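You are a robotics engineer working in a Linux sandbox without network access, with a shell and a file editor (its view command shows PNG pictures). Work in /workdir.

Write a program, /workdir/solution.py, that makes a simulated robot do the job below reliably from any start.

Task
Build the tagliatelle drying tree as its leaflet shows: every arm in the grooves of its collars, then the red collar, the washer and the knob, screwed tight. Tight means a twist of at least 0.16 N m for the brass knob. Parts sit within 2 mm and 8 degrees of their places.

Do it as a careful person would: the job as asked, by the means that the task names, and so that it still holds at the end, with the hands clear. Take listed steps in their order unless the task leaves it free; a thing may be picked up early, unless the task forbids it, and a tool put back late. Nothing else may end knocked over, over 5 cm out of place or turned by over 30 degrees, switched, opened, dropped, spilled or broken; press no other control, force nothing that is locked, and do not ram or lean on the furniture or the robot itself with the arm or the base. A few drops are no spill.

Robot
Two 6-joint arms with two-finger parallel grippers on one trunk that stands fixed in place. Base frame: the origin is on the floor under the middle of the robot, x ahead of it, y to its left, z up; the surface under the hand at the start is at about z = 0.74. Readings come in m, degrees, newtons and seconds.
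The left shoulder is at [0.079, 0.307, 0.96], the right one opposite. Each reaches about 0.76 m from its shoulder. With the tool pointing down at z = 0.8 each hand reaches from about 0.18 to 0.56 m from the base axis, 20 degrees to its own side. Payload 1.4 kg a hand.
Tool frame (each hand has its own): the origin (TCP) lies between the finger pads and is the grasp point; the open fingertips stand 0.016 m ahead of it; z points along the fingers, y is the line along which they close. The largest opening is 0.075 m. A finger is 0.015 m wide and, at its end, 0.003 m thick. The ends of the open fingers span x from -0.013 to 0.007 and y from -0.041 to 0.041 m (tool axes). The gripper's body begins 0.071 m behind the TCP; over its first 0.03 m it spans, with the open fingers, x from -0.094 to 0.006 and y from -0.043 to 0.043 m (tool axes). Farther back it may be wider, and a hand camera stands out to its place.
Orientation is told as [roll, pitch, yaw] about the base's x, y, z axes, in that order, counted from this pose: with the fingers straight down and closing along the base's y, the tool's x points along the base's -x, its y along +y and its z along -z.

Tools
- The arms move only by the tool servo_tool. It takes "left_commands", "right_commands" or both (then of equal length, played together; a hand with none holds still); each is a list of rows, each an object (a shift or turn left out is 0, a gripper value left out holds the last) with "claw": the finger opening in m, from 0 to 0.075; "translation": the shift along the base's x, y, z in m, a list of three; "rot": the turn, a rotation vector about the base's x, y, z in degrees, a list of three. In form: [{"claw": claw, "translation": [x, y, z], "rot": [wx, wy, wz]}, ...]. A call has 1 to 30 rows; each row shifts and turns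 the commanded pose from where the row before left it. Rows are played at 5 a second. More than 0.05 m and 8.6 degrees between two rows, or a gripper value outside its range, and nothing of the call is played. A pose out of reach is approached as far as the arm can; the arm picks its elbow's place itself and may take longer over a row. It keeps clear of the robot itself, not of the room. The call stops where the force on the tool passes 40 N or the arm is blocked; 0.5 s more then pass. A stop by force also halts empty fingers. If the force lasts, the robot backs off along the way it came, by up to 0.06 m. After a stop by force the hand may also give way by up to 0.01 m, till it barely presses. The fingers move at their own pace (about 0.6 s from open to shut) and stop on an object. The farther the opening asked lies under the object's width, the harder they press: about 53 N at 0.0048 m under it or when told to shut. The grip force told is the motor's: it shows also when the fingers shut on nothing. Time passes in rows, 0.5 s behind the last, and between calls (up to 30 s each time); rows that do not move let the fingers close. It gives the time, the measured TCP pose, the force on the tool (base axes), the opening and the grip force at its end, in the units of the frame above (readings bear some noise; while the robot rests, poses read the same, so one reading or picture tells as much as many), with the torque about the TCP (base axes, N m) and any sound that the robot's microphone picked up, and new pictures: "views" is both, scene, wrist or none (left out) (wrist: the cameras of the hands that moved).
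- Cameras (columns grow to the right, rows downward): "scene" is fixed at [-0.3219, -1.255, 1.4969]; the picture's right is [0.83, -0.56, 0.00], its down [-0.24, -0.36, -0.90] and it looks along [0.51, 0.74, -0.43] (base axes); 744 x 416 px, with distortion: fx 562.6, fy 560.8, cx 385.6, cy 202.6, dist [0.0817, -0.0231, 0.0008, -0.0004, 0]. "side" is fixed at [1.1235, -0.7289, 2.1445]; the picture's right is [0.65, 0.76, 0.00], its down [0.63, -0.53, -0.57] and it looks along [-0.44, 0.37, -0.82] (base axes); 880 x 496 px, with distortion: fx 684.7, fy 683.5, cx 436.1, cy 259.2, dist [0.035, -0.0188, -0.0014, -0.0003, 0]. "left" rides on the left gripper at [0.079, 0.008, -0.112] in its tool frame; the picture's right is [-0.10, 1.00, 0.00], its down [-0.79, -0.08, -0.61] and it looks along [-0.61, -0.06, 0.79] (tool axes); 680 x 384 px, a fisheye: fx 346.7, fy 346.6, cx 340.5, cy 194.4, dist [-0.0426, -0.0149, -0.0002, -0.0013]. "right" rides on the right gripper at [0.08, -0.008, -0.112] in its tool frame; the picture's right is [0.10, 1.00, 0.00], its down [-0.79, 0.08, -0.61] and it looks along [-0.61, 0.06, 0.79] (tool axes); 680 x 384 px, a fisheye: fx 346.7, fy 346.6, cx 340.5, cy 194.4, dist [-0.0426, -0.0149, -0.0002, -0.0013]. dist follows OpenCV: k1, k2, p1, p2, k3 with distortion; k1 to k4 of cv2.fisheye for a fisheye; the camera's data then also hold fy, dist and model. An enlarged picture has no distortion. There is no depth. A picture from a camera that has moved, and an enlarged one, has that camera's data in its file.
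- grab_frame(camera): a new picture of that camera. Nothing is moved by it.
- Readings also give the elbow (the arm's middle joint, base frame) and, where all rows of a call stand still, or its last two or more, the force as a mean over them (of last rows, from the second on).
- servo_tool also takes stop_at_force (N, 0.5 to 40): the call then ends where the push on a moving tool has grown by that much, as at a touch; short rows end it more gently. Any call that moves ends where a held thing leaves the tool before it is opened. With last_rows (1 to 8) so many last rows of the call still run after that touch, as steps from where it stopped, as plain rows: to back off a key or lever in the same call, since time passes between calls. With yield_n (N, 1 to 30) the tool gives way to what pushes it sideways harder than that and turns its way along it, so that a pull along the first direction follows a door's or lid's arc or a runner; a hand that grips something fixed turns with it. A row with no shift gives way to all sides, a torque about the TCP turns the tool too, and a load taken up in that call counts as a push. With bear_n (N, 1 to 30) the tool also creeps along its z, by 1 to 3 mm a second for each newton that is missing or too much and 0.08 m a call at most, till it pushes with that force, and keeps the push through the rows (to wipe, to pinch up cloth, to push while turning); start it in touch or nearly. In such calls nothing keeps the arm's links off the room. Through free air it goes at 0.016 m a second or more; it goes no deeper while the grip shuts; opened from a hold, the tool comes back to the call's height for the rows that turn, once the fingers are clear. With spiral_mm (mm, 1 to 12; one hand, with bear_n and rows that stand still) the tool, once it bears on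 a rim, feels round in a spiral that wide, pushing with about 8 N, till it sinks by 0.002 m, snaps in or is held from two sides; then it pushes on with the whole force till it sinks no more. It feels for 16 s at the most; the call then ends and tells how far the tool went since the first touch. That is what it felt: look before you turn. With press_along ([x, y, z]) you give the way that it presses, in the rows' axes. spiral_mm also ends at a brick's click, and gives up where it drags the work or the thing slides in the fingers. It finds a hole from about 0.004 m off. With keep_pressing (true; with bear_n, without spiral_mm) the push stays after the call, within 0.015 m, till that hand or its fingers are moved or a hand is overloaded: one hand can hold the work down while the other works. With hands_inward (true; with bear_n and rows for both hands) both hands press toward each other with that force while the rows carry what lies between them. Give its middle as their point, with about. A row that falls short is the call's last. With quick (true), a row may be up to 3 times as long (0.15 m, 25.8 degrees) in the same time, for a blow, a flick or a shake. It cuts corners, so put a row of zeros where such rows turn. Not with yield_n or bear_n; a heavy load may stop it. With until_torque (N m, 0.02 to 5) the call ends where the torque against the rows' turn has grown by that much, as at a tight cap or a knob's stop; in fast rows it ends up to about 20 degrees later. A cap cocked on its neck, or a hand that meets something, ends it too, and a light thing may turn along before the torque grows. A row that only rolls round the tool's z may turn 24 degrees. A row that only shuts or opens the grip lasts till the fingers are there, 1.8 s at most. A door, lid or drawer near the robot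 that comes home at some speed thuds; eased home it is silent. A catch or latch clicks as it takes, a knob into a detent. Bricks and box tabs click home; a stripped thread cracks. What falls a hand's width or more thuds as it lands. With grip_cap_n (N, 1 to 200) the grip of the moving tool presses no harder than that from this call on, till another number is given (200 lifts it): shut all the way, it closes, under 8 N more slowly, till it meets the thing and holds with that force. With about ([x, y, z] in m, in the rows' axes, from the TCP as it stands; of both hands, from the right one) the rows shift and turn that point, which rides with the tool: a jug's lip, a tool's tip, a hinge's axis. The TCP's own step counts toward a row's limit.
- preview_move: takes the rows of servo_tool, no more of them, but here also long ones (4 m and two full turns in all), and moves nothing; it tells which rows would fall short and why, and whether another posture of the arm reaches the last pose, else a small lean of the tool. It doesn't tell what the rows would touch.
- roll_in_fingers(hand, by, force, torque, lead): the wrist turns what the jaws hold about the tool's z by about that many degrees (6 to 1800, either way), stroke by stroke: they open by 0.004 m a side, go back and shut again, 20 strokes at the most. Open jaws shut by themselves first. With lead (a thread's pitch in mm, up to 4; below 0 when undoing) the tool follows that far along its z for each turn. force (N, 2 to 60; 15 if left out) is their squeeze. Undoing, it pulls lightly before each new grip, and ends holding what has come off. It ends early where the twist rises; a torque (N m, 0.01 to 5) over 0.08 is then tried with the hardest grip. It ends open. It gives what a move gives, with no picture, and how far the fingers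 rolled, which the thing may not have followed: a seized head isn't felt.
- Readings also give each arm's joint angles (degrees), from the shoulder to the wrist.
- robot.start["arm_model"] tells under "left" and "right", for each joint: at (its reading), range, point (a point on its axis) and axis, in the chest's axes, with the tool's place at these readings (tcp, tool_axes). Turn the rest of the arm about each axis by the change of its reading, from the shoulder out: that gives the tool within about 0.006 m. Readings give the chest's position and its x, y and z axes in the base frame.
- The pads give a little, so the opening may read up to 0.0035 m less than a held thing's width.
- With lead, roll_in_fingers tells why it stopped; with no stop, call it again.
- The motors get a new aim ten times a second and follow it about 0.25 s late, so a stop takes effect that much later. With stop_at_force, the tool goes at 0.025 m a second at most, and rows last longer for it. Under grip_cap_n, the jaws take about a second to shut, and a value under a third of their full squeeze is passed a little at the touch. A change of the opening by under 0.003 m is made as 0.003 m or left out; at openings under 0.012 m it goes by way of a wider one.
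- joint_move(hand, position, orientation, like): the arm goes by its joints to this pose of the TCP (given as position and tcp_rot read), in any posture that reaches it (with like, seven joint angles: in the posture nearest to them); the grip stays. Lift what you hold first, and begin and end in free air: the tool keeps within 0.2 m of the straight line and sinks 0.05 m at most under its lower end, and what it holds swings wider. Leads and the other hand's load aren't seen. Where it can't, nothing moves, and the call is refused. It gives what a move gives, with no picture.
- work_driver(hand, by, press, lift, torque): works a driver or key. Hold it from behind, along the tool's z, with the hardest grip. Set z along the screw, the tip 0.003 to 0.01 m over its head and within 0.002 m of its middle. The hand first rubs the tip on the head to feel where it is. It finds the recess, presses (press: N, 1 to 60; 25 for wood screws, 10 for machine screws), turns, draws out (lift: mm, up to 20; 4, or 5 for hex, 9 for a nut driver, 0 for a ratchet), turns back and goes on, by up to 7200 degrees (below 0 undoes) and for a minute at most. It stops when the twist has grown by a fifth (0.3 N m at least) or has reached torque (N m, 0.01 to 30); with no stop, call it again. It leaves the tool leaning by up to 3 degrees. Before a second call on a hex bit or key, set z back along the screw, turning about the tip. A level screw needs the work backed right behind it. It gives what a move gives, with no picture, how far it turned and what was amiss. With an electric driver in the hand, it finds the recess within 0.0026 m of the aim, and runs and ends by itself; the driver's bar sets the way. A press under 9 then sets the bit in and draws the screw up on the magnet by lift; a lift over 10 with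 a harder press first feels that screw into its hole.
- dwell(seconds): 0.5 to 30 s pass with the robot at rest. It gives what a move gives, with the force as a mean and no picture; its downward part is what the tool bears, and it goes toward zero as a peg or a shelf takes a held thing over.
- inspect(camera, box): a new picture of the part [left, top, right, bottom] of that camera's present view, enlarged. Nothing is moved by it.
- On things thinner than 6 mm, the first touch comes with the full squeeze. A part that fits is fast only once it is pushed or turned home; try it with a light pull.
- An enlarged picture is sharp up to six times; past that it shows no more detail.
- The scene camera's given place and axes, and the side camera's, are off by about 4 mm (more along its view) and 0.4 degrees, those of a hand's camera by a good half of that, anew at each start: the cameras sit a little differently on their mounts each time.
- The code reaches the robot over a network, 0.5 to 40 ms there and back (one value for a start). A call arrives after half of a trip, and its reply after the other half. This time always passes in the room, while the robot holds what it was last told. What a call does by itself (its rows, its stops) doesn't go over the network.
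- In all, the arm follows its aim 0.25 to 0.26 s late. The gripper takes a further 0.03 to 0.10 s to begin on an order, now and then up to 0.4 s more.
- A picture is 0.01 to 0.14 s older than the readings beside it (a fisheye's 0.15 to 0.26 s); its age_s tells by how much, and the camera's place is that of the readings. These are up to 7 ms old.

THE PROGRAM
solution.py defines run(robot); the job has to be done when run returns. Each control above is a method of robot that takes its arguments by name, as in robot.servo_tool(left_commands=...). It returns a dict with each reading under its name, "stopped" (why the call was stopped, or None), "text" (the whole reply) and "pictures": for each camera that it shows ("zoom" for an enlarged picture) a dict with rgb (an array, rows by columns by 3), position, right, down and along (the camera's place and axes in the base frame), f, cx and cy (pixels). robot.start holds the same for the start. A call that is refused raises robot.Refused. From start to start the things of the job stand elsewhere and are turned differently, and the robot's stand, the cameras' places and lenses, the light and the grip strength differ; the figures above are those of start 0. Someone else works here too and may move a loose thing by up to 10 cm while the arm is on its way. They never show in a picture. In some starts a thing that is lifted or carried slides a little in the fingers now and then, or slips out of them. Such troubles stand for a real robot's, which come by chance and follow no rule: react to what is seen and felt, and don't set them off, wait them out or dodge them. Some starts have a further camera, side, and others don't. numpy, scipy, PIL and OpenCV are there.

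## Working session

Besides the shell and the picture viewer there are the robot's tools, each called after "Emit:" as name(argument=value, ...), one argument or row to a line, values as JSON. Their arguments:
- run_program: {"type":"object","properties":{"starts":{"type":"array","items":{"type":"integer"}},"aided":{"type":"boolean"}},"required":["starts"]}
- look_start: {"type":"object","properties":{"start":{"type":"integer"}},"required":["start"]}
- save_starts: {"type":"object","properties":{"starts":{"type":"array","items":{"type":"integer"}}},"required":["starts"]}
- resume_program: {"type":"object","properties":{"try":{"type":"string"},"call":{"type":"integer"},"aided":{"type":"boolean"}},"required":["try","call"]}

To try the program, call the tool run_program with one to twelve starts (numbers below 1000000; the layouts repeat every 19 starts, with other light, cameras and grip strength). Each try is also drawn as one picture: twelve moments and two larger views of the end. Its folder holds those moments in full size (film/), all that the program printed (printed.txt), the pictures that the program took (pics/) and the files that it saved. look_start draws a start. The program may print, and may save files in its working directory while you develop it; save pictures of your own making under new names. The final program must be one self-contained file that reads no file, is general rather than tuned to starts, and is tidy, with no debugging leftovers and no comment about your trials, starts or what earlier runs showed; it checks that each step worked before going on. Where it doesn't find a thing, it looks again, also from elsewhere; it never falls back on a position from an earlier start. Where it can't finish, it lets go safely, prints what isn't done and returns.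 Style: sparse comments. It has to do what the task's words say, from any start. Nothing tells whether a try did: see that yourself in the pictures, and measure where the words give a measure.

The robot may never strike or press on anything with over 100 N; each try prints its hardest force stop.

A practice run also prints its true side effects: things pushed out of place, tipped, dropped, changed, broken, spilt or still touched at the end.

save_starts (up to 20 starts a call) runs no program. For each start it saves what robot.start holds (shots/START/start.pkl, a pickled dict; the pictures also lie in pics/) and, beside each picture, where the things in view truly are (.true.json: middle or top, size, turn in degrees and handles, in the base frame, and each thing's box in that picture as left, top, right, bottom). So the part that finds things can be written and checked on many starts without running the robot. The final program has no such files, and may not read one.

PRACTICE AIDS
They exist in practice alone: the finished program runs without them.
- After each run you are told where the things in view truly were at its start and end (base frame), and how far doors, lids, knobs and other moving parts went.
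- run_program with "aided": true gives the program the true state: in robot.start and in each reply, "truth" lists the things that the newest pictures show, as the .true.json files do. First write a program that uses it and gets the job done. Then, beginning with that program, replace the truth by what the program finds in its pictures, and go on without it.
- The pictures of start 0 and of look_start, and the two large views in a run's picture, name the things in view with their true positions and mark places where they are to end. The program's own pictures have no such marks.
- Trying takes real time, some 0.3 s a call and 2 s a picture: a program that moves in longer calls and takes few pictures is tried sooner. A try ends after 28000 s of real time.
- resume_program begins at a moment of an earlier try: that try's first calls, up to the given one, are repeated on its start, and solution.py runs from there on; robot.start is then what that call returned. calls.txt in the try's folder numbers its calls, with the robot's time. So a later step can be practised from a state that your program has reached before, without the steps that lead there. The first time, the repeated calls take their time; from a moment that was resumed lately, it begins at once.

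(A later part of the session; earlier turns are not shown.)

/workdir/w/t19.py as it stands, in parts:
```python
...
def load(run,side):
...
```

```bash
cd /workdir; cat src/64_stack.py src/66_knob.py
```

```text
    # ------------------------------------------------------------ stacking

    def holding(self, hand, place, yaw):
        return upright(place, yaw) @ inverse(hand.load[1])

    def facing_yaw(self, hand, place):
        """The held part's turn when the hand points at a place from the shoulder."""
        return yaw_of(hand.tool @ hand.load[1]) - heading_of(hand.tool) + hand.radial(place)

    def nearest_yaw(self, hand, place, wanted, swing=np.pi):
        """The turn of the held part nearest to the wanted one that the hand can give it at a place."""
        middle = self.facing_yaw(hand, place)
        for away in np.linspace(np.clip(wrap(wanted - middle), -swing, swing), 0, 19):
            if hand.reaches(self.holding(hand, place, middle + away)):
                return middle + away
        raise Setback(f"the {hand.side} hand cannot reach the rod")

    def hover(self, hand, yaw):
        """Holds the part over the rod's tip, and stands the other hand where it sees both from the side."""
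        tip, watcher = self.tree.tip, hand.other
        self.park(watcher)
        hand.travel(self.holding(hand, tip + UP * 20 * MM, yaw), self.obstacles())
        for swing, lean in product((15, 0), (43, 50)):
            heading = watcher.radial(tip) - np.sign(watcher.shoulder[1]) * swing * DEG
            target = watcher.standpoint(tip + UP * 0.11 - flat(heading) * 0.2, heading, lean * DEG, self.obstacles())
            if target is not None:
                return watcher.travel(target, self.obstacles(), 0.075)

    def sight_hole(self, hand):
        """Where the rod's tip and the held part's hole are. The other hand's picture settles depth and height."""
        tree, kind, gripper = self.tree, hand.load[0], gripper_shape(hand.opening)
        view = self.look_at_load(hand, around(tree.tip, 28 * MM, -70 * MM, 0))
        T = self.feel_load(hand, view)
        tip, _ = tree.sight_tip(view, [(kind.shape, T)])
        snap('tip', view, [(kind.shape, T), (ROD, pose(tip))])  # dev
        side = hand.other.look(around(tree.tip, 45 * MM, -55 * MM, 35 * MM))
        side_tip, shows = tree.sight_tip(side, [(kind.shape, T), (gripper, hand.tool)])
        if not shows:
            raise Setback("the tree is not where it was")
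        shift, ray, side_ray = side_tip - tip, unit(tip - view.eye), unit(tip - side.eye)
        cov = spread(0.3, 0.3, 0.3, 1.5) + along(ray, 2.5 * MM)
        fingers = fit(side, gripper, shifted(hand.tool, shift), cov, [(kind.shape, shifted(T, shift))]).T
        shape = ARM_HOLE if kind is ARM else kind.shape
        seen = fit_widely(side, shape, shifted(T, shift), cov, [(gripper, fingers)], tries=3)
        depth, rise, _ = np.linalg.solve(np.c_[ray, UP, side_ray], seen.T[:3, 3] - shift - T[:3, 3])
        snap('side', side, [(shape, seen.T), (ROD, pose(tip + shift)), (gripper, fingers)])  # dev
        say(f'side {seen.support:.2f} {seen.count} depth {depth * 1e3:.2f} rise {rise * 1e3:.2f} hole', (T[:3, 3] - tip + ray * depth + UP * rise) @ turn(UP * heading_of(hand.tool)) * 1e3)  # dev
        return tip - (ray * depth + UP * rise) * (seen.support > 0.55), T[:3, 3]

    def line_up(self, hand, yaw, aside):
        """Brings the held part's hole over the rod's tip. Returns the shoulder's turn down to the tip."""
        tip, kind, aside = self.tree.tip, hand.load[0], flat(heading_of(hand.tool)) * aside
        q = hand.path([self.holding(hand, tip + aside - UP * 2 * MM, yaw)])[0]
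        hand.follow(np.linspace(hand.joints, q - [0, 2.0 * DEG, 0, 0, 0, 0], 7)[1:], rest=3)
        for _ in range(5):
            tip, _ = self.sight_hole(hand)
            step = hand.offset(hand.load[1][:3, 3], tip + aside)
            off = np.abs(step) * [0, 0, 0, 1, 1, 0] > (0.25 if kind in (COLLAR, RED) else 0.16) * DEG
            if not off.any():
                break
            hand.nudge(step, off)
        return step[1]

    def thread(self, hand):
        """Lowers the held part onto the rod by the shoulder alone, which keeps its line."""
        tree = self.tree
        yaw = self.nearest_yaw(hand, tree.tip + UP * 20 * MM, tree.wanted(), 20 * DEG * (hand.load[0] is not WASHER))
        self.hover(hand, yaw)
        for aside in ASIDES:
            for angle in (self.line_up(hand, yaw, aside) + 0.9 * DEG, 0.7 * DEG):
                hand.lower_shoulder(angle)
                tip, hole = self.sight_hole(hand)
                if hole[2] < tip[2] - 3 * MM and length((hole - tip)[:2]) < 7 * MM:
                    tree.newest = hand.tool @ hand.load[1]
                    return self.park(hand.other)
            hand.lower_shoulder(-2.4 * DEG)
        raise Setback(f"the {hand.load[0].name} did not go onto the rod")

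    def glide(self, hand, *stations, speed=0.05):
        """Takes the held part along and round the rod, through pairs of height and yaw."""
        T = hand.tool @ hand.load[1]
        now, poses = np.array([T[2, 3], stations[0][1] - wrap(stations[0][1] - yaw_of(T), 2 * np.pi)]), []
        for station in np.array(stations):
            count = int(length((station - now) * [1, 0.1]) / (0.2 * speed)) + 1
            poses += [self.holding(hand, [*self.tree.place[:2], z], yaw) for z, yaw in np.linspace(now, station, count + 1)[1:]]
            now = station
        hand.follow(hand.path(poses), rest=2, free=False)
        self.tree.newest = upright(self.tree.seat, yaw_of(hand.tool @ hand.load[1]))
        say('glide', mmdeg(gap(hand.tool @ hand.load[1], poses[-1] @ hand.load[1])), hand.force)  # dev

    def least_lean(self):
        """The lean at which the rod misses the gripper's body while a collar is held at its seat."""
        above = ROD_TIP - self.tree.height(self.tree.level) - COLLAR.grip[2]
        return min(np.arccos(min(63 * MM / above, 1)), 57 * DEG) if above > 0 else 0

    def lean_back(self, hand, angle):
        """Pivots the fingers on a collar that the rod holds upright."""
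        kind, start, T = hand.load[0], hand.tool, hand.tool @ hand.load[1]
        middle = pose(apply(T, [0, 0, 14 * MM]))
        pivoted = lambda angle: middle @ pose(axes=turn(-start[:3, 1] * angle)) @ inverse(middle) @ start
        path = hand.path(map(pivoted, [*np.linspace(0, angle + 3 * DEG, 8)[1:], angle + 3 * DEG, angle]))
        hand.fingers(0, 5)
        hand.follow(path, rest=2, free=False)
        hand.fingers(0, kind.squeeze)
        hand.load = (kind, inverse(hand.tool) @ T)
        self.feel_load(hand, self.look_at_load(hand))

    def lower(self, hand, slack):
        """Turns the held part toward its groove, rocks it into the groove if it gets there, and lets go.

        An arm that does not get there is left where the other hand can take it.
        """
        tree, kind = self.tree, hand.load[0]
        seat, wanted = tree.seat, tree.wanted()
        for _ in range(2):
            short = self.least_lean() - np.arccos(-hand.load[1][2, 2])
            if kind is COLLAR and short > DEG:
                self.glide(hand, (tree.tip[2] - 70 * MM, yaw_of(hand.tool @ hand.load[1])))
                self.lean_back(hand, short + 2.5 * DEG)
        now = yaw_of(hand.tool @ hand.load[1])
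        if kind is WASHER:
            self.glide(hand, (seat[2] + 5 * MM, now), speed=0.025)
            return self.let_go(hand)
        pause = seat + UP * 9 * MM
        yaw = self.nearest_yaw(hand, pause, wanted)
        if kind is ARM and abs(wrap(yaw - wanted)) > slack:
            mine, others = hand.radial(seat), hand.other.radial(seat)
            yaw = self.nearest_yaw(hand, pause, others + np.clip(mine - others, -42 * DEG, 42 * DEG))
        self.glide(hand, (pause[2], yaw - wrap(yaw - now, 2 * np.pi)), (pause[2], yaw))
        view = self.look_at_load(hand, around(seat, 40 * MM, -60 * MM, 0))
        trunk = tree.sight(view, [(kind.shape, self.feel_load(hand, view))])
        bottom = seat[2] + np.clip(apply(trunk.T, seat - tree.place)[2] - seat[2], -3 * MM, 3 * MM)
        say('bottom', (bottom - seat[2]) * 1e3, f'{trunk.support:.2f} short {wrap(yaw - wanted) / DEG:.1f}')  # dev
        if abs(wrap(yaw - wanted)) <= slack:
            turns = [yaw + angle * DEG for angle in (0, 3, -3, 1.5, 0)]
            turns = [a for a in turns if hand.reaches(self.holding(hand, seat, a))] or [yaw]
            self.glide(hand, *[(bottom - 3.5 * MM, a) for a in turns], speed=0.02)
        else:
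            self.glide(hand, (bottom + GROOVE_DEPTH - 1.5 * MM, yaw), speed=0.02)
        self.let_go(hand)

    def take_on_rod(self):
        """Grips the newest part again with the hand that can turn it farthest toward its groove."""
        tree, options = self.tree, []
        kind, place = STEPS[tree.level], tree.newest[:3, 3]
        leans = [max(lean * DEG, self.least_lean() * (kind is COLLAR)) for lean in (45, 55, 62)]
        for hand, lean in product(self.hands, leans):
            radial = hand.radial(place)
            if kind is ARM:
                heading = radial + wrap(yaw_of(tree.newest) - radial)
                twist = radial + wrap(tree.wanted() - radial) - heading
            else:
                twist = wrap(tree.wanted() - yaw_of(tree.newest))
                heading = radial + np.clip(-twist / 2, -0.6, 0.6)
            tools = [grip_pose(kind, place + UP * 9 * MM, heading + angle, lean) for angle in np.linspace(0, twist, 10)]
            roomy = lambda T: hand.clearance(shifted(T, -UP * 9 * MM), self.obstacles_below(), kind.width + 0.02) > 3 * MM
            good = np.cumprod([hand.reaches(T) and roomy(T) for T in tools]).sum()
            if good and hand.reaches(backed_off(tools[0], 25 * MM, 10 * MM)):
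                left_over = abs(twist) * (10 - good) / 9
                options.append((left_over + 0.01 * (abs(wrap(heading + twist - radial)) + 2 * lean), heading, lean, hand))
        if not options:
            raise Setback(f"the {kind.name} cannot be reached on the rod")
        _, heading, lean, hand = min(options, key=lambda option: option[0])
        say('regrip', hand.side, heading / DEG, lean / DEG, _ / DEG)  # dev
        self.park(hand.other)
        self.grip_on_rod(hand, kind, heading, lean)
        return hand

    def obstacles_below(self):
        cloud = self.tree.cloud()
        return cloud[cloud[:, 2] < self.tree.seat[2] - 2 * MM]

    def seen_shift(self, view, others=()):
        """How far the top of the tree shows from where it is thought to be."""
        tree = self.tree
        trunk = tree.sight(view, others)
        say(f'seen shift {trunk.support:.2f}', (apply(trunk.T, tree.seat - tree.place) - tree.seat) * 1e3)  # dev
        snap('shift', view, [(PLAIN_FOOT, trunk.T)])  # dev
        return np.clip(apply(trunk.T, tree.seat - tree.place) - tree.seat, -6 * MM, 6 * MM) * (trunk.support > 0.35)

    def grip_on_rod(self, hand, kind, heading, lean):
        T = self.tree.newest
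        tool = grip_pose(kind, T[:3, 3], heading, lean)
        tool = shifted(tool, apply(tipping(T), tool[:3, 3]) - tool[:3, 3])
        hand.travel(backed_off(tool, 25 * MM, 19 * MM), self.obstacles(), kind.width + 0.02)
        shift = self.seen_shift(hand.look(around(T[:3, 3], 60 * MM, -60 * MM, 35 * MM)), [(kind.shape, T)])
        hand.move(backed_off(shifted(tool, shift), 0, 8 * MM), shifted(tool, shift), speed=0.04, rest=2)
        hand.fingers(0, kind.squeeze)
        say('regripped', shift * 1e3, hand.opening, mmdeg(gap(hand.tool, shifted(tool, shift))))  # dev
        hand.load = (kind, inverse(hand.tool) @ shifted(T, shift))
        if not hand.holds(kind):
            raise Setback(f"the {kind.name} was not gripped on the rod")
        if tilt_of(T) > 5 * DEG:
            self.feel_load(hand, self.look_at_load(hand))

    def watch_top(self, hand):
        """A picture of the tree's top from the side of its highest arm."""
        tree = self.tree
        poses = [T for kind, T in [*tree.parts(), (STEPS[tree.level], tree.newest)] if kind is ARM and T is not None]
        radial = hand.radial(tree.place)
        hidden = lambda heading: max(40 * DEG - abs(wrap(heading - yaw_of(poses[-1]))), 0) if poses else 0
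        headings = radial + np.arange(-45, 46, 15) * DEG
        for heading in sorted(headings, key=lambda heading: hidden(heading) + 0.2 * abs(heading - heading_of(hand.tool))):
            target = hand.standpoint(tree.seat + (UP * 50 - flat(heading) * 45) * MM, heading, 45 * DEG, tree.cloud())
            if target is not None:
                hand.travel(target, self.obstacles(), 0.075)
                break
        return hand.look(around(tree.seat, 0.09 if STEPS[tree.level] is ARM else 0.06, -0.07, 0.04))

    def check_top(self, first):
        """Whether the next part sits in its place. If one hand does not see it on the rod, the other one looks."""
        tree, guess = self.tree, self.tree.newest
        for hand in (first, first.other):
            tree.newest = guess
            self.park(hand.other)
            seated = self.sight_top(self.watch_top(hand))
            if tree.newest is not None:
                return seated and STEPS[tree.level] is not KNOB
        return False

    def sight_top(self, view):
        """Looks for the next part on the rod and notes its pose. Returns whether it sits in its place."""
        tree, kind = self.tree, STEPS[self.tree.level]
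        guess = upright(tree.seat + UP * 7 * MM * (kind is KNOB), tree.wanted()) if tree.newest is None else tree.newest
        rise = guess[2, 3] - tree.seat[2] if kind is KNOB else 1.5 * MM
        trunk = tree.sight(view, [(kind.shape, guess)])
        if trunk.support < 0.4:
            raise Setback("the tree is not where it was")
        guess = trunk.T @ upright(UP * (tree.height(tree.level) + rise), yaw_of(guess))
        others, cov = tree.shapes(trunk.T), spread(0.5, 0.7, 2.5, 2)
        seen = fit_part(view, kind, guess, cov, others)
        if seen.support < 0.7 and kind is not KNOB:
            tipped = fit_part(view, kind, shifted(guess, UP * 2 * MM), spread(0.7, 5, 8, 3), others)
            seen = tipped if tipped.support > max(seen.support + 0.1, 0.68) else seen
        above = (inverse(trunk.T) @ seen.T)[2, 3] - tree.height(tree.level)
        off = wrap(yaw_of(seen.T) - tree.wanted()) * (kind is not WASHER)
        snap('top', view, [(kind.shape, seen.T), (PLAIN_FOOT, trunk.T)])  # dev
        say(f'top {seen.support:.2f} trunk {trunk.support:.2f} above {above * 1e3:.2f} yaw {wrap(yaw_of(seen.T)) / DEG:.1f} off {off / DEG:.1f}', mmdeg(gap(seen.T, guess)), true_top(tree))  # dev
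        crept = (apply(trunk.T, tree.seat - tree.place) - tree.seat) * [1, 1, 0]
        if length(crept) > 2.5 * MM:
            tree.place = tree.place + 0.7 * crept
        axes = (tipping(seen.T) @ upright(UP, yaw_of(seen.T)))[:3, :3]
        tree.newest = pose(tree.seat + UP * max(above, 0), axes) if seen.support > 0.55 else None
        return tree.newest is not None and above < 1.5 * MM and abs(off) < 4.5 * DEG and tilt_of(seen.T) < 5 * DEG

    def add_part(self):
        tree, kind = self.tree, STEPS[self.tree.level]
        if tree.yaw is None:
            self.find_groove(self.left)
        if tree.newest is None:
            hand = self.fetch(kind)
            checkpoint(self, f'picked{tree.level}')  # dev
            self.thread(hand)
            self.lower(hand, 2 * DEG)
        else:
            hand = self.take_on_rod()
            self.lower(hand, 5 * DEG)
        if self.check_top(hand):
            tree.accept()
            self.failed = []


    # ------------------------------------------------------------ the knob

    def start_knob(self, hand):
        """Sets the held knob on the rod's tip and gives it a first turn."""
        tree, top = self.tree, self.tree.tip + UP * 20 * MM
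        middle = self.facing_yaw(hand, top)
        first, last = self.nearest_yaw(hand, top, middle + 45 * DEG), self.nearest_yaw(hand, tree.tip, middle - 65 * DEG)
        for aside in ASIDES:
            self.hover(hand, first)
            hand.lower_shoulder(self.line_up(hand, first, aside) + 0.7 * DEG)
            self.park(hand.other)
            height = (hand.tool @ hand.load[1])[2, 3] - 3 * MM
            self.glide(hand, (height, first), (height, last))
            view = self.look_at_load(hand, around(tree.tip, 28 * MM, -70 * MM, 0))
            T = self.feel_load(hand, view)
            offset = T[:3, 3] - tree.sight_tip(view, [(KNOB.shape, T)])[0]
            say('knob started', offset * 1e3, truth('knob'))  # dev
            if offset[2] < -3 * MM and length(offset[:2]) < 6 * MM:
                tree.newest = pose(tree.tip + UP * offset[2])
                return self.let_go(hand)
            self.glide(hand, (height + 3 * MM, first), (top[2], first))
            tree.newest = None
        raise Setback("the knob did not take the thread")

    def swing_range(self, hand, other_tool):
        """The widest run of headings, clockwise, through which the hand can turn the knob."""
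        tree, obstacles = self.tree, apply(other_tool, HAND_CLOUD)
        headings = hand.radial(tree.place) + np.arange(56, -57, -4) * DEG
        fits = lambda T: hand.reaches(T) and hand.clearance(T, obstacles, 0.06) > 20 * MM
        good = [all(fits(knob_grip(place, heading)) for place in (tree.seat, tree.tip)) for heading in headings]
        runs = [[heading for _, heading in run] for ok, run in groupby(zip(good, headings), lambda pair: pair[0]) if ok]
        return max(runs, key=len, default=[])

    def brace_poses(self, hand):
        """Poses in which shut fingers stand against the leading side of a top arm, each with the way there.

        The lower arm of the two is held a little short of its angle, for the play in the grooves above it.
        """
        tree, options = self.tree, []
        arms = [T for kind, T in tree.parts() if kind is ARM]
        for rank, end, swing, lean in product((0, 1), (0, np.pi), (0, -20, -40, 20), (42, 52, 62)):
            T = arms[-1 - rank]
            out = tree.yaw + TWIST * (len(arms) - 1 - rank) + end + (0.5 + 2 * rank) * DEG
            place, way = T[:3, 3] + flat(out) * 112 * MM + UP * 6 * MM, flat(out + np.pi / 2)
            heading = hand.radial(place) + swing * DEG
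            near = abs(wrap(out - hand.other.radial(tree.place) - np.pi, 2 * np.pi))
            cost = 3 * max(110 * DEG - near, 0) + rank + abs(wrap(heading - out)) / 2 + (swing / 60 + lean / 30)
            options.append((cost, pose(place, tool_axes(heading, lean * DEG)), way, apply(upright(T[:3, 3], out), ARM.cloud)))
        for cost, T, way, arm in sorted(options, key=lambda option: option[0]):
            poses = [shifted(T, -way * back * MM) for back in range(12, 40)]
            T = next((T for T in poses if hand.clearance(T, arm, 0) > 0), T)
            before = shifted(T, -way * 14 * MM)
            if all(map(hand.reaches, (T, backed_off(before, 10 * MM, 35 * MM)))) and hand.clearance(before, tree.cloud(), 0) > 5 * MM:
                say('brace', cost, (T[:3, 3] - tree.place) * 1e3, heading_of(T) / DEG, np.arccos(-T[2, 2]) / DEG)  # dev
                yield T, before

    def brace(self, hand):
        """Keeps the arms from being dragged round by the knob. Returns the pose to retreat to."""
        for T, before in self.brace_poses(hand):
            if len(self.swing_range(hand.other, T)) > 9:
                hand.travel(backed_off(before, 10 * MM, 35 * MM), self.obstacles(), 0)
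                shift = self.seen_shift(hand.look())
                T, before = shifted(T, shift), shifted(before, shift)
                hand.move(before, speed=0.04, rest=2)
                hand.move(T, speed=0.02, rest=2)
                hand.settle(T, MM, 2 * DEG, 2)
                return before
        raise Setback("the arms cannot be braced")

    def swing(self, hand, heading):
        """Takes the open fingers round the knob in an arch that keeps them off the red collar."""
        start, place = heading_of(hand.tool), self.tree.newest[:3, 3]
        shares = np.linspace(0, 1, int(abs(heading - start) / (7 * DEG)) + 3)[1:]
        poses = [knob_grip(place + UP * 6 * MM * np.sin(np.pi * share), start + (heading - start) * share) for share in shares]
        hand.follow(hand.eased(hand.path(poses)), rest=2)
        hand.settle(poses[-1], 2.2 * MM, 2 * DEG, 2)

    def knob_gap(self, hand):
        """How far the knob still has to go down."""
        tree = self.tree
        self.sight_top(hand.look(around(tree.seat, 45 * MM, -60 * MM, 40 * MM)))
        if tree.newest is None:
            raise Setback("the knob is not on the rod")
        return tree.newest[2, 3] - tree.seat[2]

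    def stroke(self, hand, headings, idle):
        """Grips and turns the knob, with one halt for each torque in idle, which a loose knob would read as.

        Returns the readings and whether they tell of a tight knob. The grip slips before the thread can strip.
        """
        hand.fingers(0, 42)
        if not hand.holds(KNOB):
            raise Setback("the knob was not gripped on the rod")
        torques, tight = [], False
        for part in np.array_split(headings[1:], len(idle)):
            hand.follow(hand.path(knob_grip(self.tree.newest[:3, 3], heading) for heading in part), rest=2, free=False)
            torques.append(hand.torque)
            twist = np.subtract(torques, idle[:len(torques)])
            tight = np.maximum(twist - 0.12, 0).sum() > 0.25
            if tight:
                break
        say('stroke', np.array(torques), twist[-1].round(2), mmdeg(gap(hand.tool, knob_grip(self.tree.newest[:3, 3], part[-1]))), knob_truth())  # dev
        hand.relax()
        hand.fingers(0.06)
        self.tree.newest = shifted(self.tree.newest, UP * PITCH * (part[-1] - headings[0]) / (2 * np.pi))
        self.swing(hand, headings[0])
        return torques, tight

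    def run_down(self, hand):
        """Spins the knob down to just over the washer. Returns the torque that this reads as."""
        tree, torques = self.tree, []
        self.park(hand.other)
        headings = self.swing_range(hand, hand.other.tool)[::2]
        if len(headings) < 5:
            raise Setback("the knob cannot be reached on the rod")
        grip = knob_grip(tree.newest[:3, 3], headings[0])
        hand.travel(backed_off(grip, 20 * MM, 25 * MM), self.obstacles(), 0.06)
        hand.move(backed_off(grip, 0, 8 * MM), grip, speed=0.04, rest=2)
        advance = PITCH * (headings[0] - headings[-1]) / (2 * np.pi)
        for _ in range(10):
            way = self.knob_gap(hand) - 1.3 * MM
            if way < 0:
                return np.median(torques or 0.15)
            for _ in range(int(np.clip(way / advance, 1, 2 * MM / advance))):
                torques += self.stroke(hand, headings, [np.inf])[0]
        raise Setback("the knob does not run down")

    def tighten(self, hand, idle):
        before = self.brace(hand.other)
        headings = self.swing_range(hand, hand.other.tool)
        self.swing(hand, headings[0])
        readings = [np.full(len(headings) - 1, idle)]
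        for _ in range(20):
            torques, tight = self.stroke(hand, headings, np.median(readings[-5:], 0))
            if tight:
                break
            readings.append(torques)
        if not tight or self.knob_gap(hand) > 1.3 * MM:
            raise Setback("the knob did not come tight")
        self.tree.accept()
        hand.other.move(before, backed_off(before, 10 * MM, 35 * MM), speed=0.05, rest=2)
        self.withdraw(hand, 20 * MM, 35 * MM)

    def add_knob(self):
        if self.tree.newest is None:
            self.start_knob(self.fetch(KNOB))
            checkpoint(self, 'started')  # dev
        self.tighten(self.right, self.run_down(self.right))
```

```bash
cd /workdir; ls runs | tail -15; ls runs/035_start29 | head -50; tail -30 runs/035_start29/log.txt; ls runs/035_start29/dbg | tail -30; cat w/sub.py w/mont.py
```

```text
034_start23
034_start25
034_start33
035_start26
035_start27
035_start28
035_start29
035_start30
035_start32
035_start34
035_start37
035_start40
035_start50
035_start74
035_start81
calls.txt
cp_117.pkl
cp_154.pkl
cp_163.pkl
cp_207.pkl
cp_21.pkl
cp_216.pkl
cp_250.pkl
cp_261.pkl
cp_284.pkl
cp_294.pkl
cp_314.pkl
cp_325.pkl
cp_348.pkl
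cp_358.pkl
cp_381.pkl
cp_392.pkl
cp_42.pkl
cp_422.pkl
cp_59.pkl
cp_86.pkl
cp_96.pkl
dbg
film
film.png
log.pkl
log.txt
pics
printed.txt
solution.py
views
627 1628s survey a0.71 r0.81 w0.46 k0.41
629 1636s survey c0.42 a0.74 w0.68 k0.80
631 1644s survey 
634 1655s survey t0.53 r0.75 w0.33 k0.88
636 1661s survey t0.75 r0.77 w0.62 w0.36 k0.83
638 1668s survey t0.80 r0.43 w0.78 k0.83
640 1674s survey t0.48
642 1681s survey t0.68 c0.36 a0.48 r0.78 w0.60 k0.82
643 1681s survey t0.68 c0.36 c0.39 a0.50 a0.29 r0.79 w0.58 k0.81
645 1701s survey c0.36 c0.35 r0.76 w0.63 k0.38
647 1709s survey a0.87 w0.35
649 1715s survey a0.86
651 1720s survey a0.73 k0.43
653 1727s survey a0.69 r0.81 r0.46 w0.42 k0.40
655 1735s survey c0.39 a0.74 w0.66 k0.80
657 1743s survey 
660 1754s survey t0.55 r0.75 w0.30 k0.88
662 1760s survey t0.75 r0.78 w0.59 w0.39 k0.83
664 1768s survey t0.80 w0.83 k0.83
666 1775s survey t0.48 r0.39
668 1782s survey t0.67 c0.36 a0.46 r0.79 w0.63 k0.82
669 1782s survey t0.68 c0.32 c0.35 a0.45 r0.79 w0.58 k0.81
671 1802s survey c0.33 r0.77 k0.36
673 1810s survey a0.87 k0.43
675 1816s survey a0.86
677 1822s survey a0.73 k0.44
679 1828s survey a0.72 r0.81 w0.45 k0.39
681 1837s survey a0.74 w0.67 k0.81
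683 1843s survey 
683 1843s SETBACK no collar was found
0627_survey.jpg
0629_survey.jpg
0631_survey.jpg
0634_survey.jpg
0636_survey.jpg
0638_survey.jpg
0640_survey.jpg
0642_survey.jpg
0643_survey.jpg
0645_survey.jpg
0647_survey.jpg
0649_survey.jpg
0651_survey.jpg
0653_survey.jpg
0655_survey.jpg
0657_survey.jpg
0660_survey.jpg
0662_survey.jpg
0664_survey.jpg
0666_survey.jpg
0668_survey.jpg
0669_survey.jpg
0671_survey.jpg
0673_survey.jpg
0675_survey.jpg
0677_survey.jpg
0679_survey.jpg
0681_survey.jpg
0683_survey.jpg
room.png
def sub(p,*pairs):
    p='/workdir/src/'+p;s=open(p).read()
    for a,b in zip(pairs[::2],pairs[1::2]):
        assert s.count(a)==1,(p,a,s.count(a))
        s=s.replace(a,b)
    open(p,'w').write(s)
import sys,cv2,numpy as np
def mont(files,out,cols=2,scale=1.0,labels=None):
    ims=[]
    for i,f in enumerate(files):
        im=cv2.imread(f) if isinstance(f,str) else f.copy()
        if im is None: im=np.zeros((100,100,3),np.uint8)
        im=cv2.resize(im,None,fx=scale,fy=scale,interpolation=cv2.INTER_AREA if scale<1 else cv2.INTER_CUBIC)
        lab=labels[i] if labels else (f[-32:] if isinstance(f,str) else str(i))
        cv2.putText(im,lab,(4,14),0,0.45,(0,0,0),3);cv2.putText(im,lab,(4,14),0,0.45,(0,255,255),1)
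        ims.append(im)
    h=max(i.shape[0] for i in ims);w=max(i.shape[1] for i in ims)
    rows=(len(ims)+cols-1)//cols
    M=np.zeros((rows*h,cols*w,3),np.uint8)
    for k,im in enumerate(ims):
        M[k//cols*h:k//cols*h+im.shape[0],k%cols*w:k%cols*w+im.shape[1]]=im
    cv2.imwrite(out,M)
if __name__=='__main__':
    mont(sys.argv[4:],sys.argv[1],int(sys.argv[2]),float(sys.argv[3]))
```

```bash
cd /workdir; grep -n -A14 "^422 " runs/035_start29/log.txt | head -60; d=runs/035_start29/dbg; python3 w/mont.py w/m.png 2 0.8 $d/0642_survey.jpg $d/0643_survey.jpg $d/0636_survey.jpg $d/0645_survey.jpg; sed -n 1,12p runs/035_start29/calls.txt; python3 - <<'E'
import pickle
v=pickle.load(open('/workdir/runs/035_start29/views/0643_survey.pkl','rb'))
for t in v['truth']: print(t)
E
```

```text
325:422 836s top 0.91 trunk 0.67 above -0.09 yaw 24.2 off -0.3 [-0.07  0.26 -1.59  0.44  0.25 -0.38] | TRUE drying above -1 off ideal 0 tilt 0
326:422 836s checkpoint add_part9
327-424 844s survey t0.75 r0.79 r0.40 w0.60 w0.38 k0.83
328-426 850s survey t0.81 r0.46 w0.81 k0.83
329-428 857s survey t0.52
330-430 864s survey t0.70 c0.38 c0.32 r0.79 w0.59 k0.82
331-431 864s survey t0.71 c0.38 c0.31 a0.32 a0.31 r0.79 w0.59 k0.82
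332-433 884s survey c0.36 c0.34 r0.77 k0.36
333-435 893s survey a0.87 w0.45 k0.41
334-437 898s survey a0.86 a0.31 k0.43
335-439 903s survey a0.78 k0.43
336-441 910s survey a0.70 r0.81 r0.40 w0.46 k0.41
337-443 918s survey c0.41 a0.74 w0.66 k0.80
338-445 925s survey 
339-448 936s survey t0.54 r0.75 w0.30 k0.88
340-450 942s survey t0.75 r0.80 w0.61 w0.36 k0.83
1 2.4 s servo_tool
2 5.6 s servo_tool
3 5.6 s inspect
4 8.8 s servo_tool
5 8.8 s inspect
6 11.6 s servo_tool
7 11.7 s inspect
8 16.4 s servo_tool
9 16.5 s inspect
10 19.7 s servo_tool
11 19.7 s inspect
12 23.4 s servo_tool
{'name': 'marble tree foot', 'centre': [0.48, -0.012, 0.876], 'size': [0.17, 0.17, 0.273], 'yaw': -96.0, 'tilt': 0, 'foot_top_z': [0.74, 1.013]}
{'name': 'drying arm', 'centre': [0.469, 0.373, 0.761], 'size': [0.26, 0.024, 0.008], 'yaw': -1.0, 'tilt': 0, 'foot_top_z': [0.757, 0.765]}
{'name': 'drying arm', 'centre': [0.48, -0.011, 0.957], 'size': [0.26, 0.024, 0.008], 'yaw': 24.0, 'tilt': 0, 'foot_top_z': [0.953, 0.961]}
{'name': 'drying arm', 'centre': [0.481, -0.012, 0.933], 'size': [0.26, 0.024, 0.008], 'yaw': -6.0, 'tilt': 0, 'foot_top_z': [0.929, 0.937]}
{'name': 'drying arm', 'centre': [0.481, -0.012, 0.909], 'size': [0.26, 0.024, 0.008], 'yaw': -36.0, 'tilt': 0, 'foot_top_z': [0.905, 0.913]}
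{'name': 'drying arm', 'centre': [0.481, -0.012, 0.886], 'size': [0.26, 0.024, 0.008], 'yaw': -66.0, 'tilt': 0, 'foot_top_z': [0.882, 0.89]}
{'name': 'drying arm', 'centre': [0.48, -0.012, 0.862], 'size': [0.26, 0.024, 0.008], 'yaw': -95.0, 'tilt': 0, 'foot_top_z': [0.858, 0.866]}
{'name': 'grooved collar', 'centre': [0.481, -0.012, 0.898], 'size': [0.042, 0.042, 0.022], 'yaw': -51.0, 'tilt': 0, 'foot_top_z': [0.887, 0.909]}
{'name': 'grooved collar', 'centre': [0.48, -0.012, 0.945], 'size': [0.042, 0.042, 0.022], 'yaw': 9.0, 'tilt': 0, 'foot_top_z': [0.934, 0.956]}
{'name': 'grooved collar', 'centre': [0.455, -0.225, 0.766], 'size': [0.042, 0.042, 0.022], 'yaw': -112.0, 'tilt': 90, 'foot_top_z': [0.743, 0.789]}
{'name': 'grooved collar', 'centre': [0.48, -0.012, 0.874], 'size': [0.042, 0.042, 0.022], 'yaw': 99.0, 'tilt': 0, 'foot_top_z': [0.863, 0.885]}
{'name': 'grooved collar', 'centre': [0.481, -0.012, 0.921], 'size': [0.042, 0.042, 0.022], 'yaw': -20.0, 'tilt': 0, 'foot_top_z': [0.91, 0.932]}
{'name': 'red top collar', 'centre': [0.535, -0.214, 0.752], 'size': [0.042, 0.042, 0.015], 'yaw': 45.0, 'tilt': 0, 'foot_top_z': [0.745, 0.76]}
{'name': 'wide washer', 'centre': [0.385, -0.293, 0.755], 'size': [0.024, 0.024, 0.002], 'yaw': -92.0, 'tilt': 0, 'foot_top_z': [0.754, 0.756]}
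{'name': 'brass knob', 'centre': [0.388, -0.234, 0.756], 'size': [0.034, 0.034, 0.023], 'yaw': 97.0, 'tilt': 0, 'foot_top_z': [0.745, 0.768]}
{'name': 'drying arm tray', 'centre': [0.467, 0.253, 0.748], 'size': [0.3, 0.29, 0.017], 'yaw': -91.0, 'tilt': 0, 'foot_top_z': [0.74, 0.757]}
```

View /workdir/w/m.png

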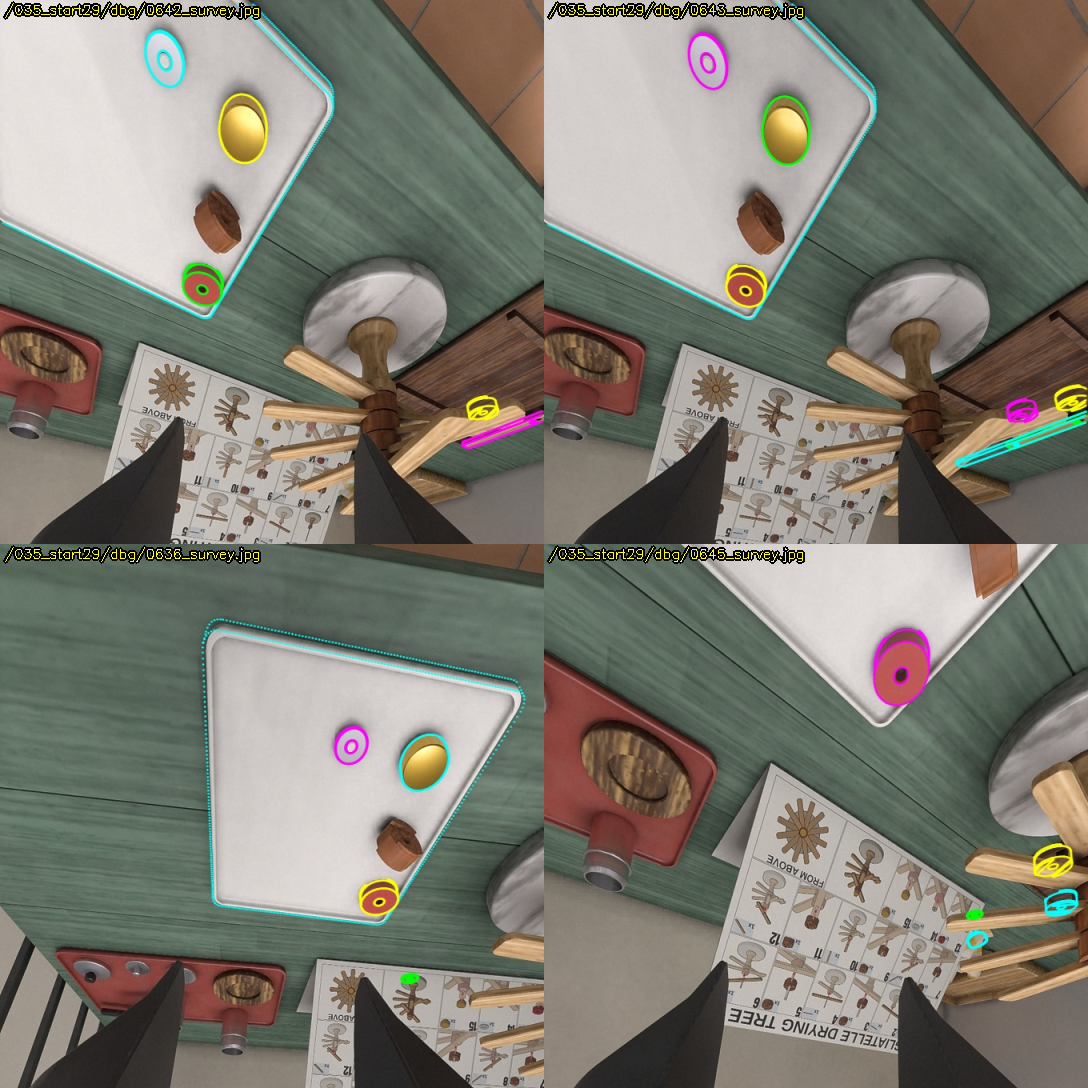

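```bash
cd /workdir; grep -n -B7 -A3 "SETBACK" runs/035_start29/log.txt | head -50; for d in runs/03[2-5]*; do grep -H "SETBACK" $d/log.txt | cut -c1-170 | head -4; done
```

```text
46-89 187s survey t0.48 c0.71 c0.66 c0.60 c0.60 r0.75 k0.88 k0.40
47-89 187s grasp [ 0.5   0.   42.    0.    0.   54.    6.97]
48-91 196s close 0.74 [-1.19 -0.54 -0.2  -0.46  0.05 -0.32]
49-94 201s gripped 0.0406 [-0.27  0.91 -0.79  0.29 -0.1   0.17]
50-96 203s load 0.76 [-0.55 -0.07 -0.56  0.08  0.09 -0.23] tilt 0.7 open 0.0406
51-96 203s checkpoint picked1
52-97 212s   [stop stopped in row 6 (right hand): the held thing left the tool; the commanded pose is now the measured one ]
53:97 212s SETBACK the right hand fell short: stopped in row 6 (right hand): the held thing left the tool; the commanded pose is now the measured one
54-105 226s check tree 0.87 [-0.52  0.52 -0.78] [('marble', [0.48, -0.012, 0.877], 0.74, -96.0, 0)]
55-105 226s turn 0.92 0.92 -0.5
56-107 230s top 0.31 trunk 0.89 above -0.76 yaw -19.8 off 75.7 [ 0.5  -1.05 -2.26  1.54 -2.37 75.64] | TRUE drying above -5 off ideal 1 tilt 0
--
398-565 1402s survey a0.87 w0.41 k0.45
399-567 1408s survey a0.86 k0.50
400-569 1413s survey a0.73 k0.43
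401-571 1419s survey a0.68 r0.81 w0.46 k0.41
402-573 1428s survey c0.42 a0.74 w0.67 k0.81
403-575 1435s survey 
404-578 1446s survey t0.56 r0.75 w0.30 k0.89
405:578 1446s SETBACK no collar was found
406-582 1454s check tree 0.70 [ 0.79 -0.3  -0.94] [('marble', [0.48, -0.012, 0.876], 0.74, -96.0, 0)]
407-582 1454s turn 0.74 0.74 -0.3
408-584 1458s survey t0.76 r0.77 w0.63 w0.63 k0.84
--
452-671 1802s survey c0.33 r0.77 k0.36
453-673 1810s survey a0.87 k0.43
454-675 1816s survey a0.86
455-677 1822s survey a0.73 k0.44
456-679 1828s survey a0.72 r0.81 w0.45 k0.39
457-681 1837s survey a0.74 w0.67 k0.81
458-683 1843s survey 
459:683 1843s SETBACK no collar was found
runs/033_start13/log.txt:455 1001s SETBACK the red collar was not gripped
runs/033_start14/log.txt:358 726s SETBACK the tree is not where it was
runs/033_start14/log.txt:389 790s SETBACK the tree is not where it was
runs/033_start14/log.txt:429 868s SETBACK the tree is not where it was
runs/033_start14/log.txt:457 928s SETBACK the tree is not where it was
runs/033_start15/log.txt:634 1358s SETBACK the right hand cannot reach [0.48 0.01 1.02]
runs/033_start15/log.txt:648 1391s SETBACK the right hand cannot reach [0.48 0.01 1.02]
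runs/033_start15/log.txt:663 1425s SETBACK the right hand cannot reach [0.48 0.01 1.02]
runs/033_start15/log.txt:678 1460s SETBACK the right hand cannot reach [0.48 0.01 1.02]
runs/034_start19/log.txt:25 48s SETBACK the right hand fell short: stopped in row 1 (right hand): the force on the tool passed its limit at 40 N (the readings are from af
runs/034_start19/log.txt:579 1205s SETBACK the knob is not where it was
runs/034_start33/log.txt:481 997s SETBACK the right hand cannot reach [0.48 0.01 1.01]
runs/035_start26/log.txt:571 1211s SETBACK the right hand fell short: stopped in row 1 (right hand): the held thing left the tool; the commanded pose is now the measured 
runs/035_start27/log.txt:278 605s SETBACK the collar is not where it was
runs/035_start29/log.txt:97 212s SETBACK the right hand fell short: stopped in row 6 (right hand): the held thing left the tool; the commanded pose is now the measured on
runs/035_start29/log.txt:578 1446s SETBACK no collar was found
runs/035_start29/log.txt:683 1843s SETBACK no collar was found
runs/035_start32/log.txt:438 924s SETBACK the left hand cannot reach [0.52 0.02 1.02]
runs/035_start32/log.txt:472 1014s SETBACK no arm was found
runs/035_start32/log.txt:500 1095s SETBACK no arm was found
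runs/035_start34/log.txt:441 864s SETBACK the collar is not where it was
runs/035_start40/log.txt:244 526s SETBACK the collar is not where it was
runs/035_start50/log.txt:413 893s SETBACK the left hand fell short: stopped in row 6 (left hand): the held thing left the tool; the commanded pose is now the measured one
runs/035_start74/log.txt:523 1089s SETBACK the knob was not gripped on the rod
runs/035_start81/log.txt:68 149s SETBACK the left hand fell short: stopped in row 6 (left hand): the held thing left the tool; the commanded pose is now the measured one
runs/035_start81/log.txt:233 500s SETBACK the left hand fell short: stopped in row 5 (left hand): the held thing left the tool; the commanded pose is now the measured one
runs/035_start81/log.txt:417 899s SETBACK the collar is not where it was
runs/035_start81/log.txt:611 1312s SETBACK the right hand fell short: stopped in row 3 (right hand): the force on the tool passed its limit at 40 N (the readings are from
```

```bash
cd /workdir; grep -B6 -A16 "^571 .*SETBACK" runs/035_start26/log.txt | cut -c1-200; grep -B3 -A16 "^611 .*SETBACK" runs/035_start81/log.txt | cut -c1-200; grep -l "left the tool" runs/*/log.txt | wc -l; ls runs | wc -l; for f in $(grep -l "left the tool" runs/*/log.txt); do echo $f $(grep -B12 "stop stopped.*left the tool" $f | grep -o "picked[0-9]*" | tr '\n' ' '); done
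```

```text
558 1180s   rod 0.67 0.00 [-0.03 -0.32 -1.32] [0. 0. 0.]
558 1180s knob started [-0.3  -0.07 -5.55] [('brass', [0.505, -0.078, 1.018], 1.007, 140.0, 0)]
561 1184s checkpoint started
565 1197s top 0.80 trunk 0.68 above 7.89 yaw -0.3 off -62.8 [-0.52 -0.19  0.14 -0.42 -0.1  -0.27] | TRUE brass above 7 off ideal 55 tilt 0
567 1202s stroke [0.14] -inf [ 0.58 -0.77  4.38 -0.56  0.01  1.01] ((1.006, 29.0), ([0.505, -0.078], -95.0), -124.0)
571 1211s   [stop stopped in row 1 (right hand): the held thing left the tool; the commanded pose is now the measured one ]
571 1211s SETBACK the right hand fell short: stopped in row 1 (right hand): the held thing left the tool; the commanded pose is now the measured one
577 1226s check tree 0.85 [0.7  1.05 0.54] [('marble', [0.505, -0.078, 0.876], 0.74, -95.0, 0)]
577 1226s turn 0.69 0.71 -0.3
580 1235s top 0.73 trunk 0.74 above 7.63 yaw 0.1 off -62.3 [-0.5  -0.52  0.13 -0.04 -0.2   0.4 ] | TRUE brass above 6 off ideal -58 tilt 0
582 1241s stroke [0.12] -inf [-1.1   0.35 -2.34 -0.81  1.47  0.67] ((1.006, -83.0), ([0.505, -0.078], -95.0), -124.0)
587 1253s stroke [0.12] -inf [-0.66 -0.07  3.17 -0.96  0.65  0.57] ((1.006, 166.0), ([0.505, -0.078], -95.0), -124.0)
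592 1265s stroke [0.14] -inf [-0.49 -0.31  3.33 -0.67 -0.1   0.43] ((1.005, 53.0), ([0.505, -0.078], -95.0), -124.0)
597 1278s stroke [0.11] -inf [-1.45  0.37  0.78 -1.15  0.85  0.77] ((1.005, -58.0), ([0.505, -0.078], -95.0), -124.0)
602 1290s stroke [0.12] -inf [-0.34 -0.33  1.46 -1.25  0.5   0.59] ((1.004, -166.0), ([0.505, -0.078], -95.0), -124.0)
606 1297s top 0.79 trunk 0.75 above 5.59 yaw 1.5 off -61.0 [-0.43  0.2  -0.1   0.16  0.06  1.38] | TRUE brass above 4 off ideal -71 tilt 0
608 1303s stroke [0.14] -inf [-0.3  -0.05  0.64 -0.86  0.94  0.44] ((1.004, 78.0), ([0.505, -0.078], -95.0), -124.0)
613 1315s stroke [0.14] -inf [-1.14  0.31  0.01 -1.44  1.23  0.55] ((1.004, -34.0), ([0.505, -0.078], -95.0), -124.0)
618 1327s stroke [0.15] -inf [-0.55 -0.17 -0.1  -1.39  1.29  0.76] ((1.003, -145.0), ([0.505, -0.078], -95.0), -123.0)
623 1339s stroke [0.15] -inf [-0.43 -0.12  0.59 -1.15  1.17  0.71] ((1.003, 105.0), ([0.505, -0.078], -95.0), -123.0)
628 1352s stroke [0.11] -inf [-0.37 -0.13  0.15 -1.    1.2   0.38] ((1.002, -10.0), ([0.505, -0.078], -95.0), -121.0)
632 1358s top 0.70 trunk 0.72 above 3.88 yaw 2.7 off -59.8 [-0.19  0.12  0.24  0.15  0.3   1.2 ] | TRUE brass above 2 off ideal 84 tilt 0
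634 1365s stroke [0.15] -inf [-0.46 -0.15  0.46 -1.4   0.97  0.73] ((1.002, -123.0), ([0.505, -0.078], -95.0), -121.0)
608 1309s   rod 0.72 0.00 [2.34 1.93 2.36] [0. 0. 0.]
608 1309s knob started [-0.24  0.22 -4.92] [('brass', [0.498, -0.021, 1.019], 1.007, 145.0, 0)]
611 1312s   [stop stopped in row 3 (right hand): the force on the tool passed its limit at 40 N (the readings are from after the stop); the commanded pose is now the measured one ]
611 1312s SETBACK the right hand fell short: stopped in row 3 (right hand): the force on the tool passed its limit at 40 N (the readings are from after the stop); the commanded pose is now the measure
619 1329s check tree 0.70 [-0.84 -0.37 -1.19] [('marble', [0.498, -0.021, 0.876], 0.74, -66.0, 0)]
619 1329s turn 0.72 0.72 -0.2
622 1339s top 0.71 trunk 0.77 above 8.42 yaw 0.5 off -1.2 [-0.53 -0.36  0.04  0.43 -0.19  0.46] | TRUE brass above 7 off ideal 33 tilt 0
624 1344s stroke [0.15] -inf [-2.84 -1.42  0.   -0.07  0.81  0.9 ] ((1.007, 36.0), ([0.498, -0.021], -66.0), -94.0)
628 1353s SETBACK the knob was not gripped on the rod
632 1358s   [stop stopped in row 2 (right hand): the force on the tool passed its limit at 40 N (the readings are from after the stop); the commanded pose is now the measured one ]
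632 1358s SETBACK the right hand fell short: stopped in row 2 (right hand): the force on the tool passed its limit at 40 N (the readings are from after the stop); the commanded pose is now the measure
637 1370s check tree 0.80 [-1.62 -1.12 -0.43] [('marble', [0.498, -0.021, 0.876], 0.74, -66.0, 0)]
637 1370s turn 0.75 0.75 -0.4
640 1379s top 0.70 trunk 0.77 above 7.90 yaw 0.8 off -0.8 [-0.38  0.57 -0.13  0.2   0.35  0.38] | TRUE brass above 7 off ideal -79 tilt 0
642 1385s stroke [0.15] -inf [  0.16  -2.11 -11.8    0.43   1.66   0.31] ((1.006, -69.0), ([0.498, -0.021], -66.0), -94.0)
647 1397s stroke [0.14] -inf [-0.73 -1.63  3.26  0.4  -0.35  0.32] ((1.006, 177.0), ([0.498, -0.021], -66.0), -94.0)
652 1409s stroke [0.08] -inf [-0.5  -1.75  2.19 -0.06 -0.15  0.26] ((1.006, 65.0), ([0.498, -0.021], -66.0), -94.0)
657 1420s stroke [0.08] -inf [ 0.71 -2.24 -1.04 -0.3  -0.1   0.38] ((1.005, -46.0), ([0.498, -0.021], -66.0), -94.0)
662 1432s stroke [0.12] -inf [-0.26 -1.83  1.17 -0.17 -0.39  0.75] ((1.005, -157.0), ([0.498, -0.021], -66.0), -94.0)
666 1438s top 0.78 trunk 0.75 above 6.19 yaw 2.1 off 0.4 [-0.44 -0.98  0.23 -0.68  0.19  1.22] | TRUE brass above 5 off ideal 89 tilt 0
9
78
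runs/020_start21/log.txt picked12
runs/020_start31/log.txt picked2
runs/020_start38/log.txt
runs/020_start51/log.txt picked10
runs/024_start38/log.txt
runs/035_start26/log.txt
runs/035_start29/log.txt picked1
runs/035_start50/log.txt picked10
runs/035_start81/log.txt picked4
```

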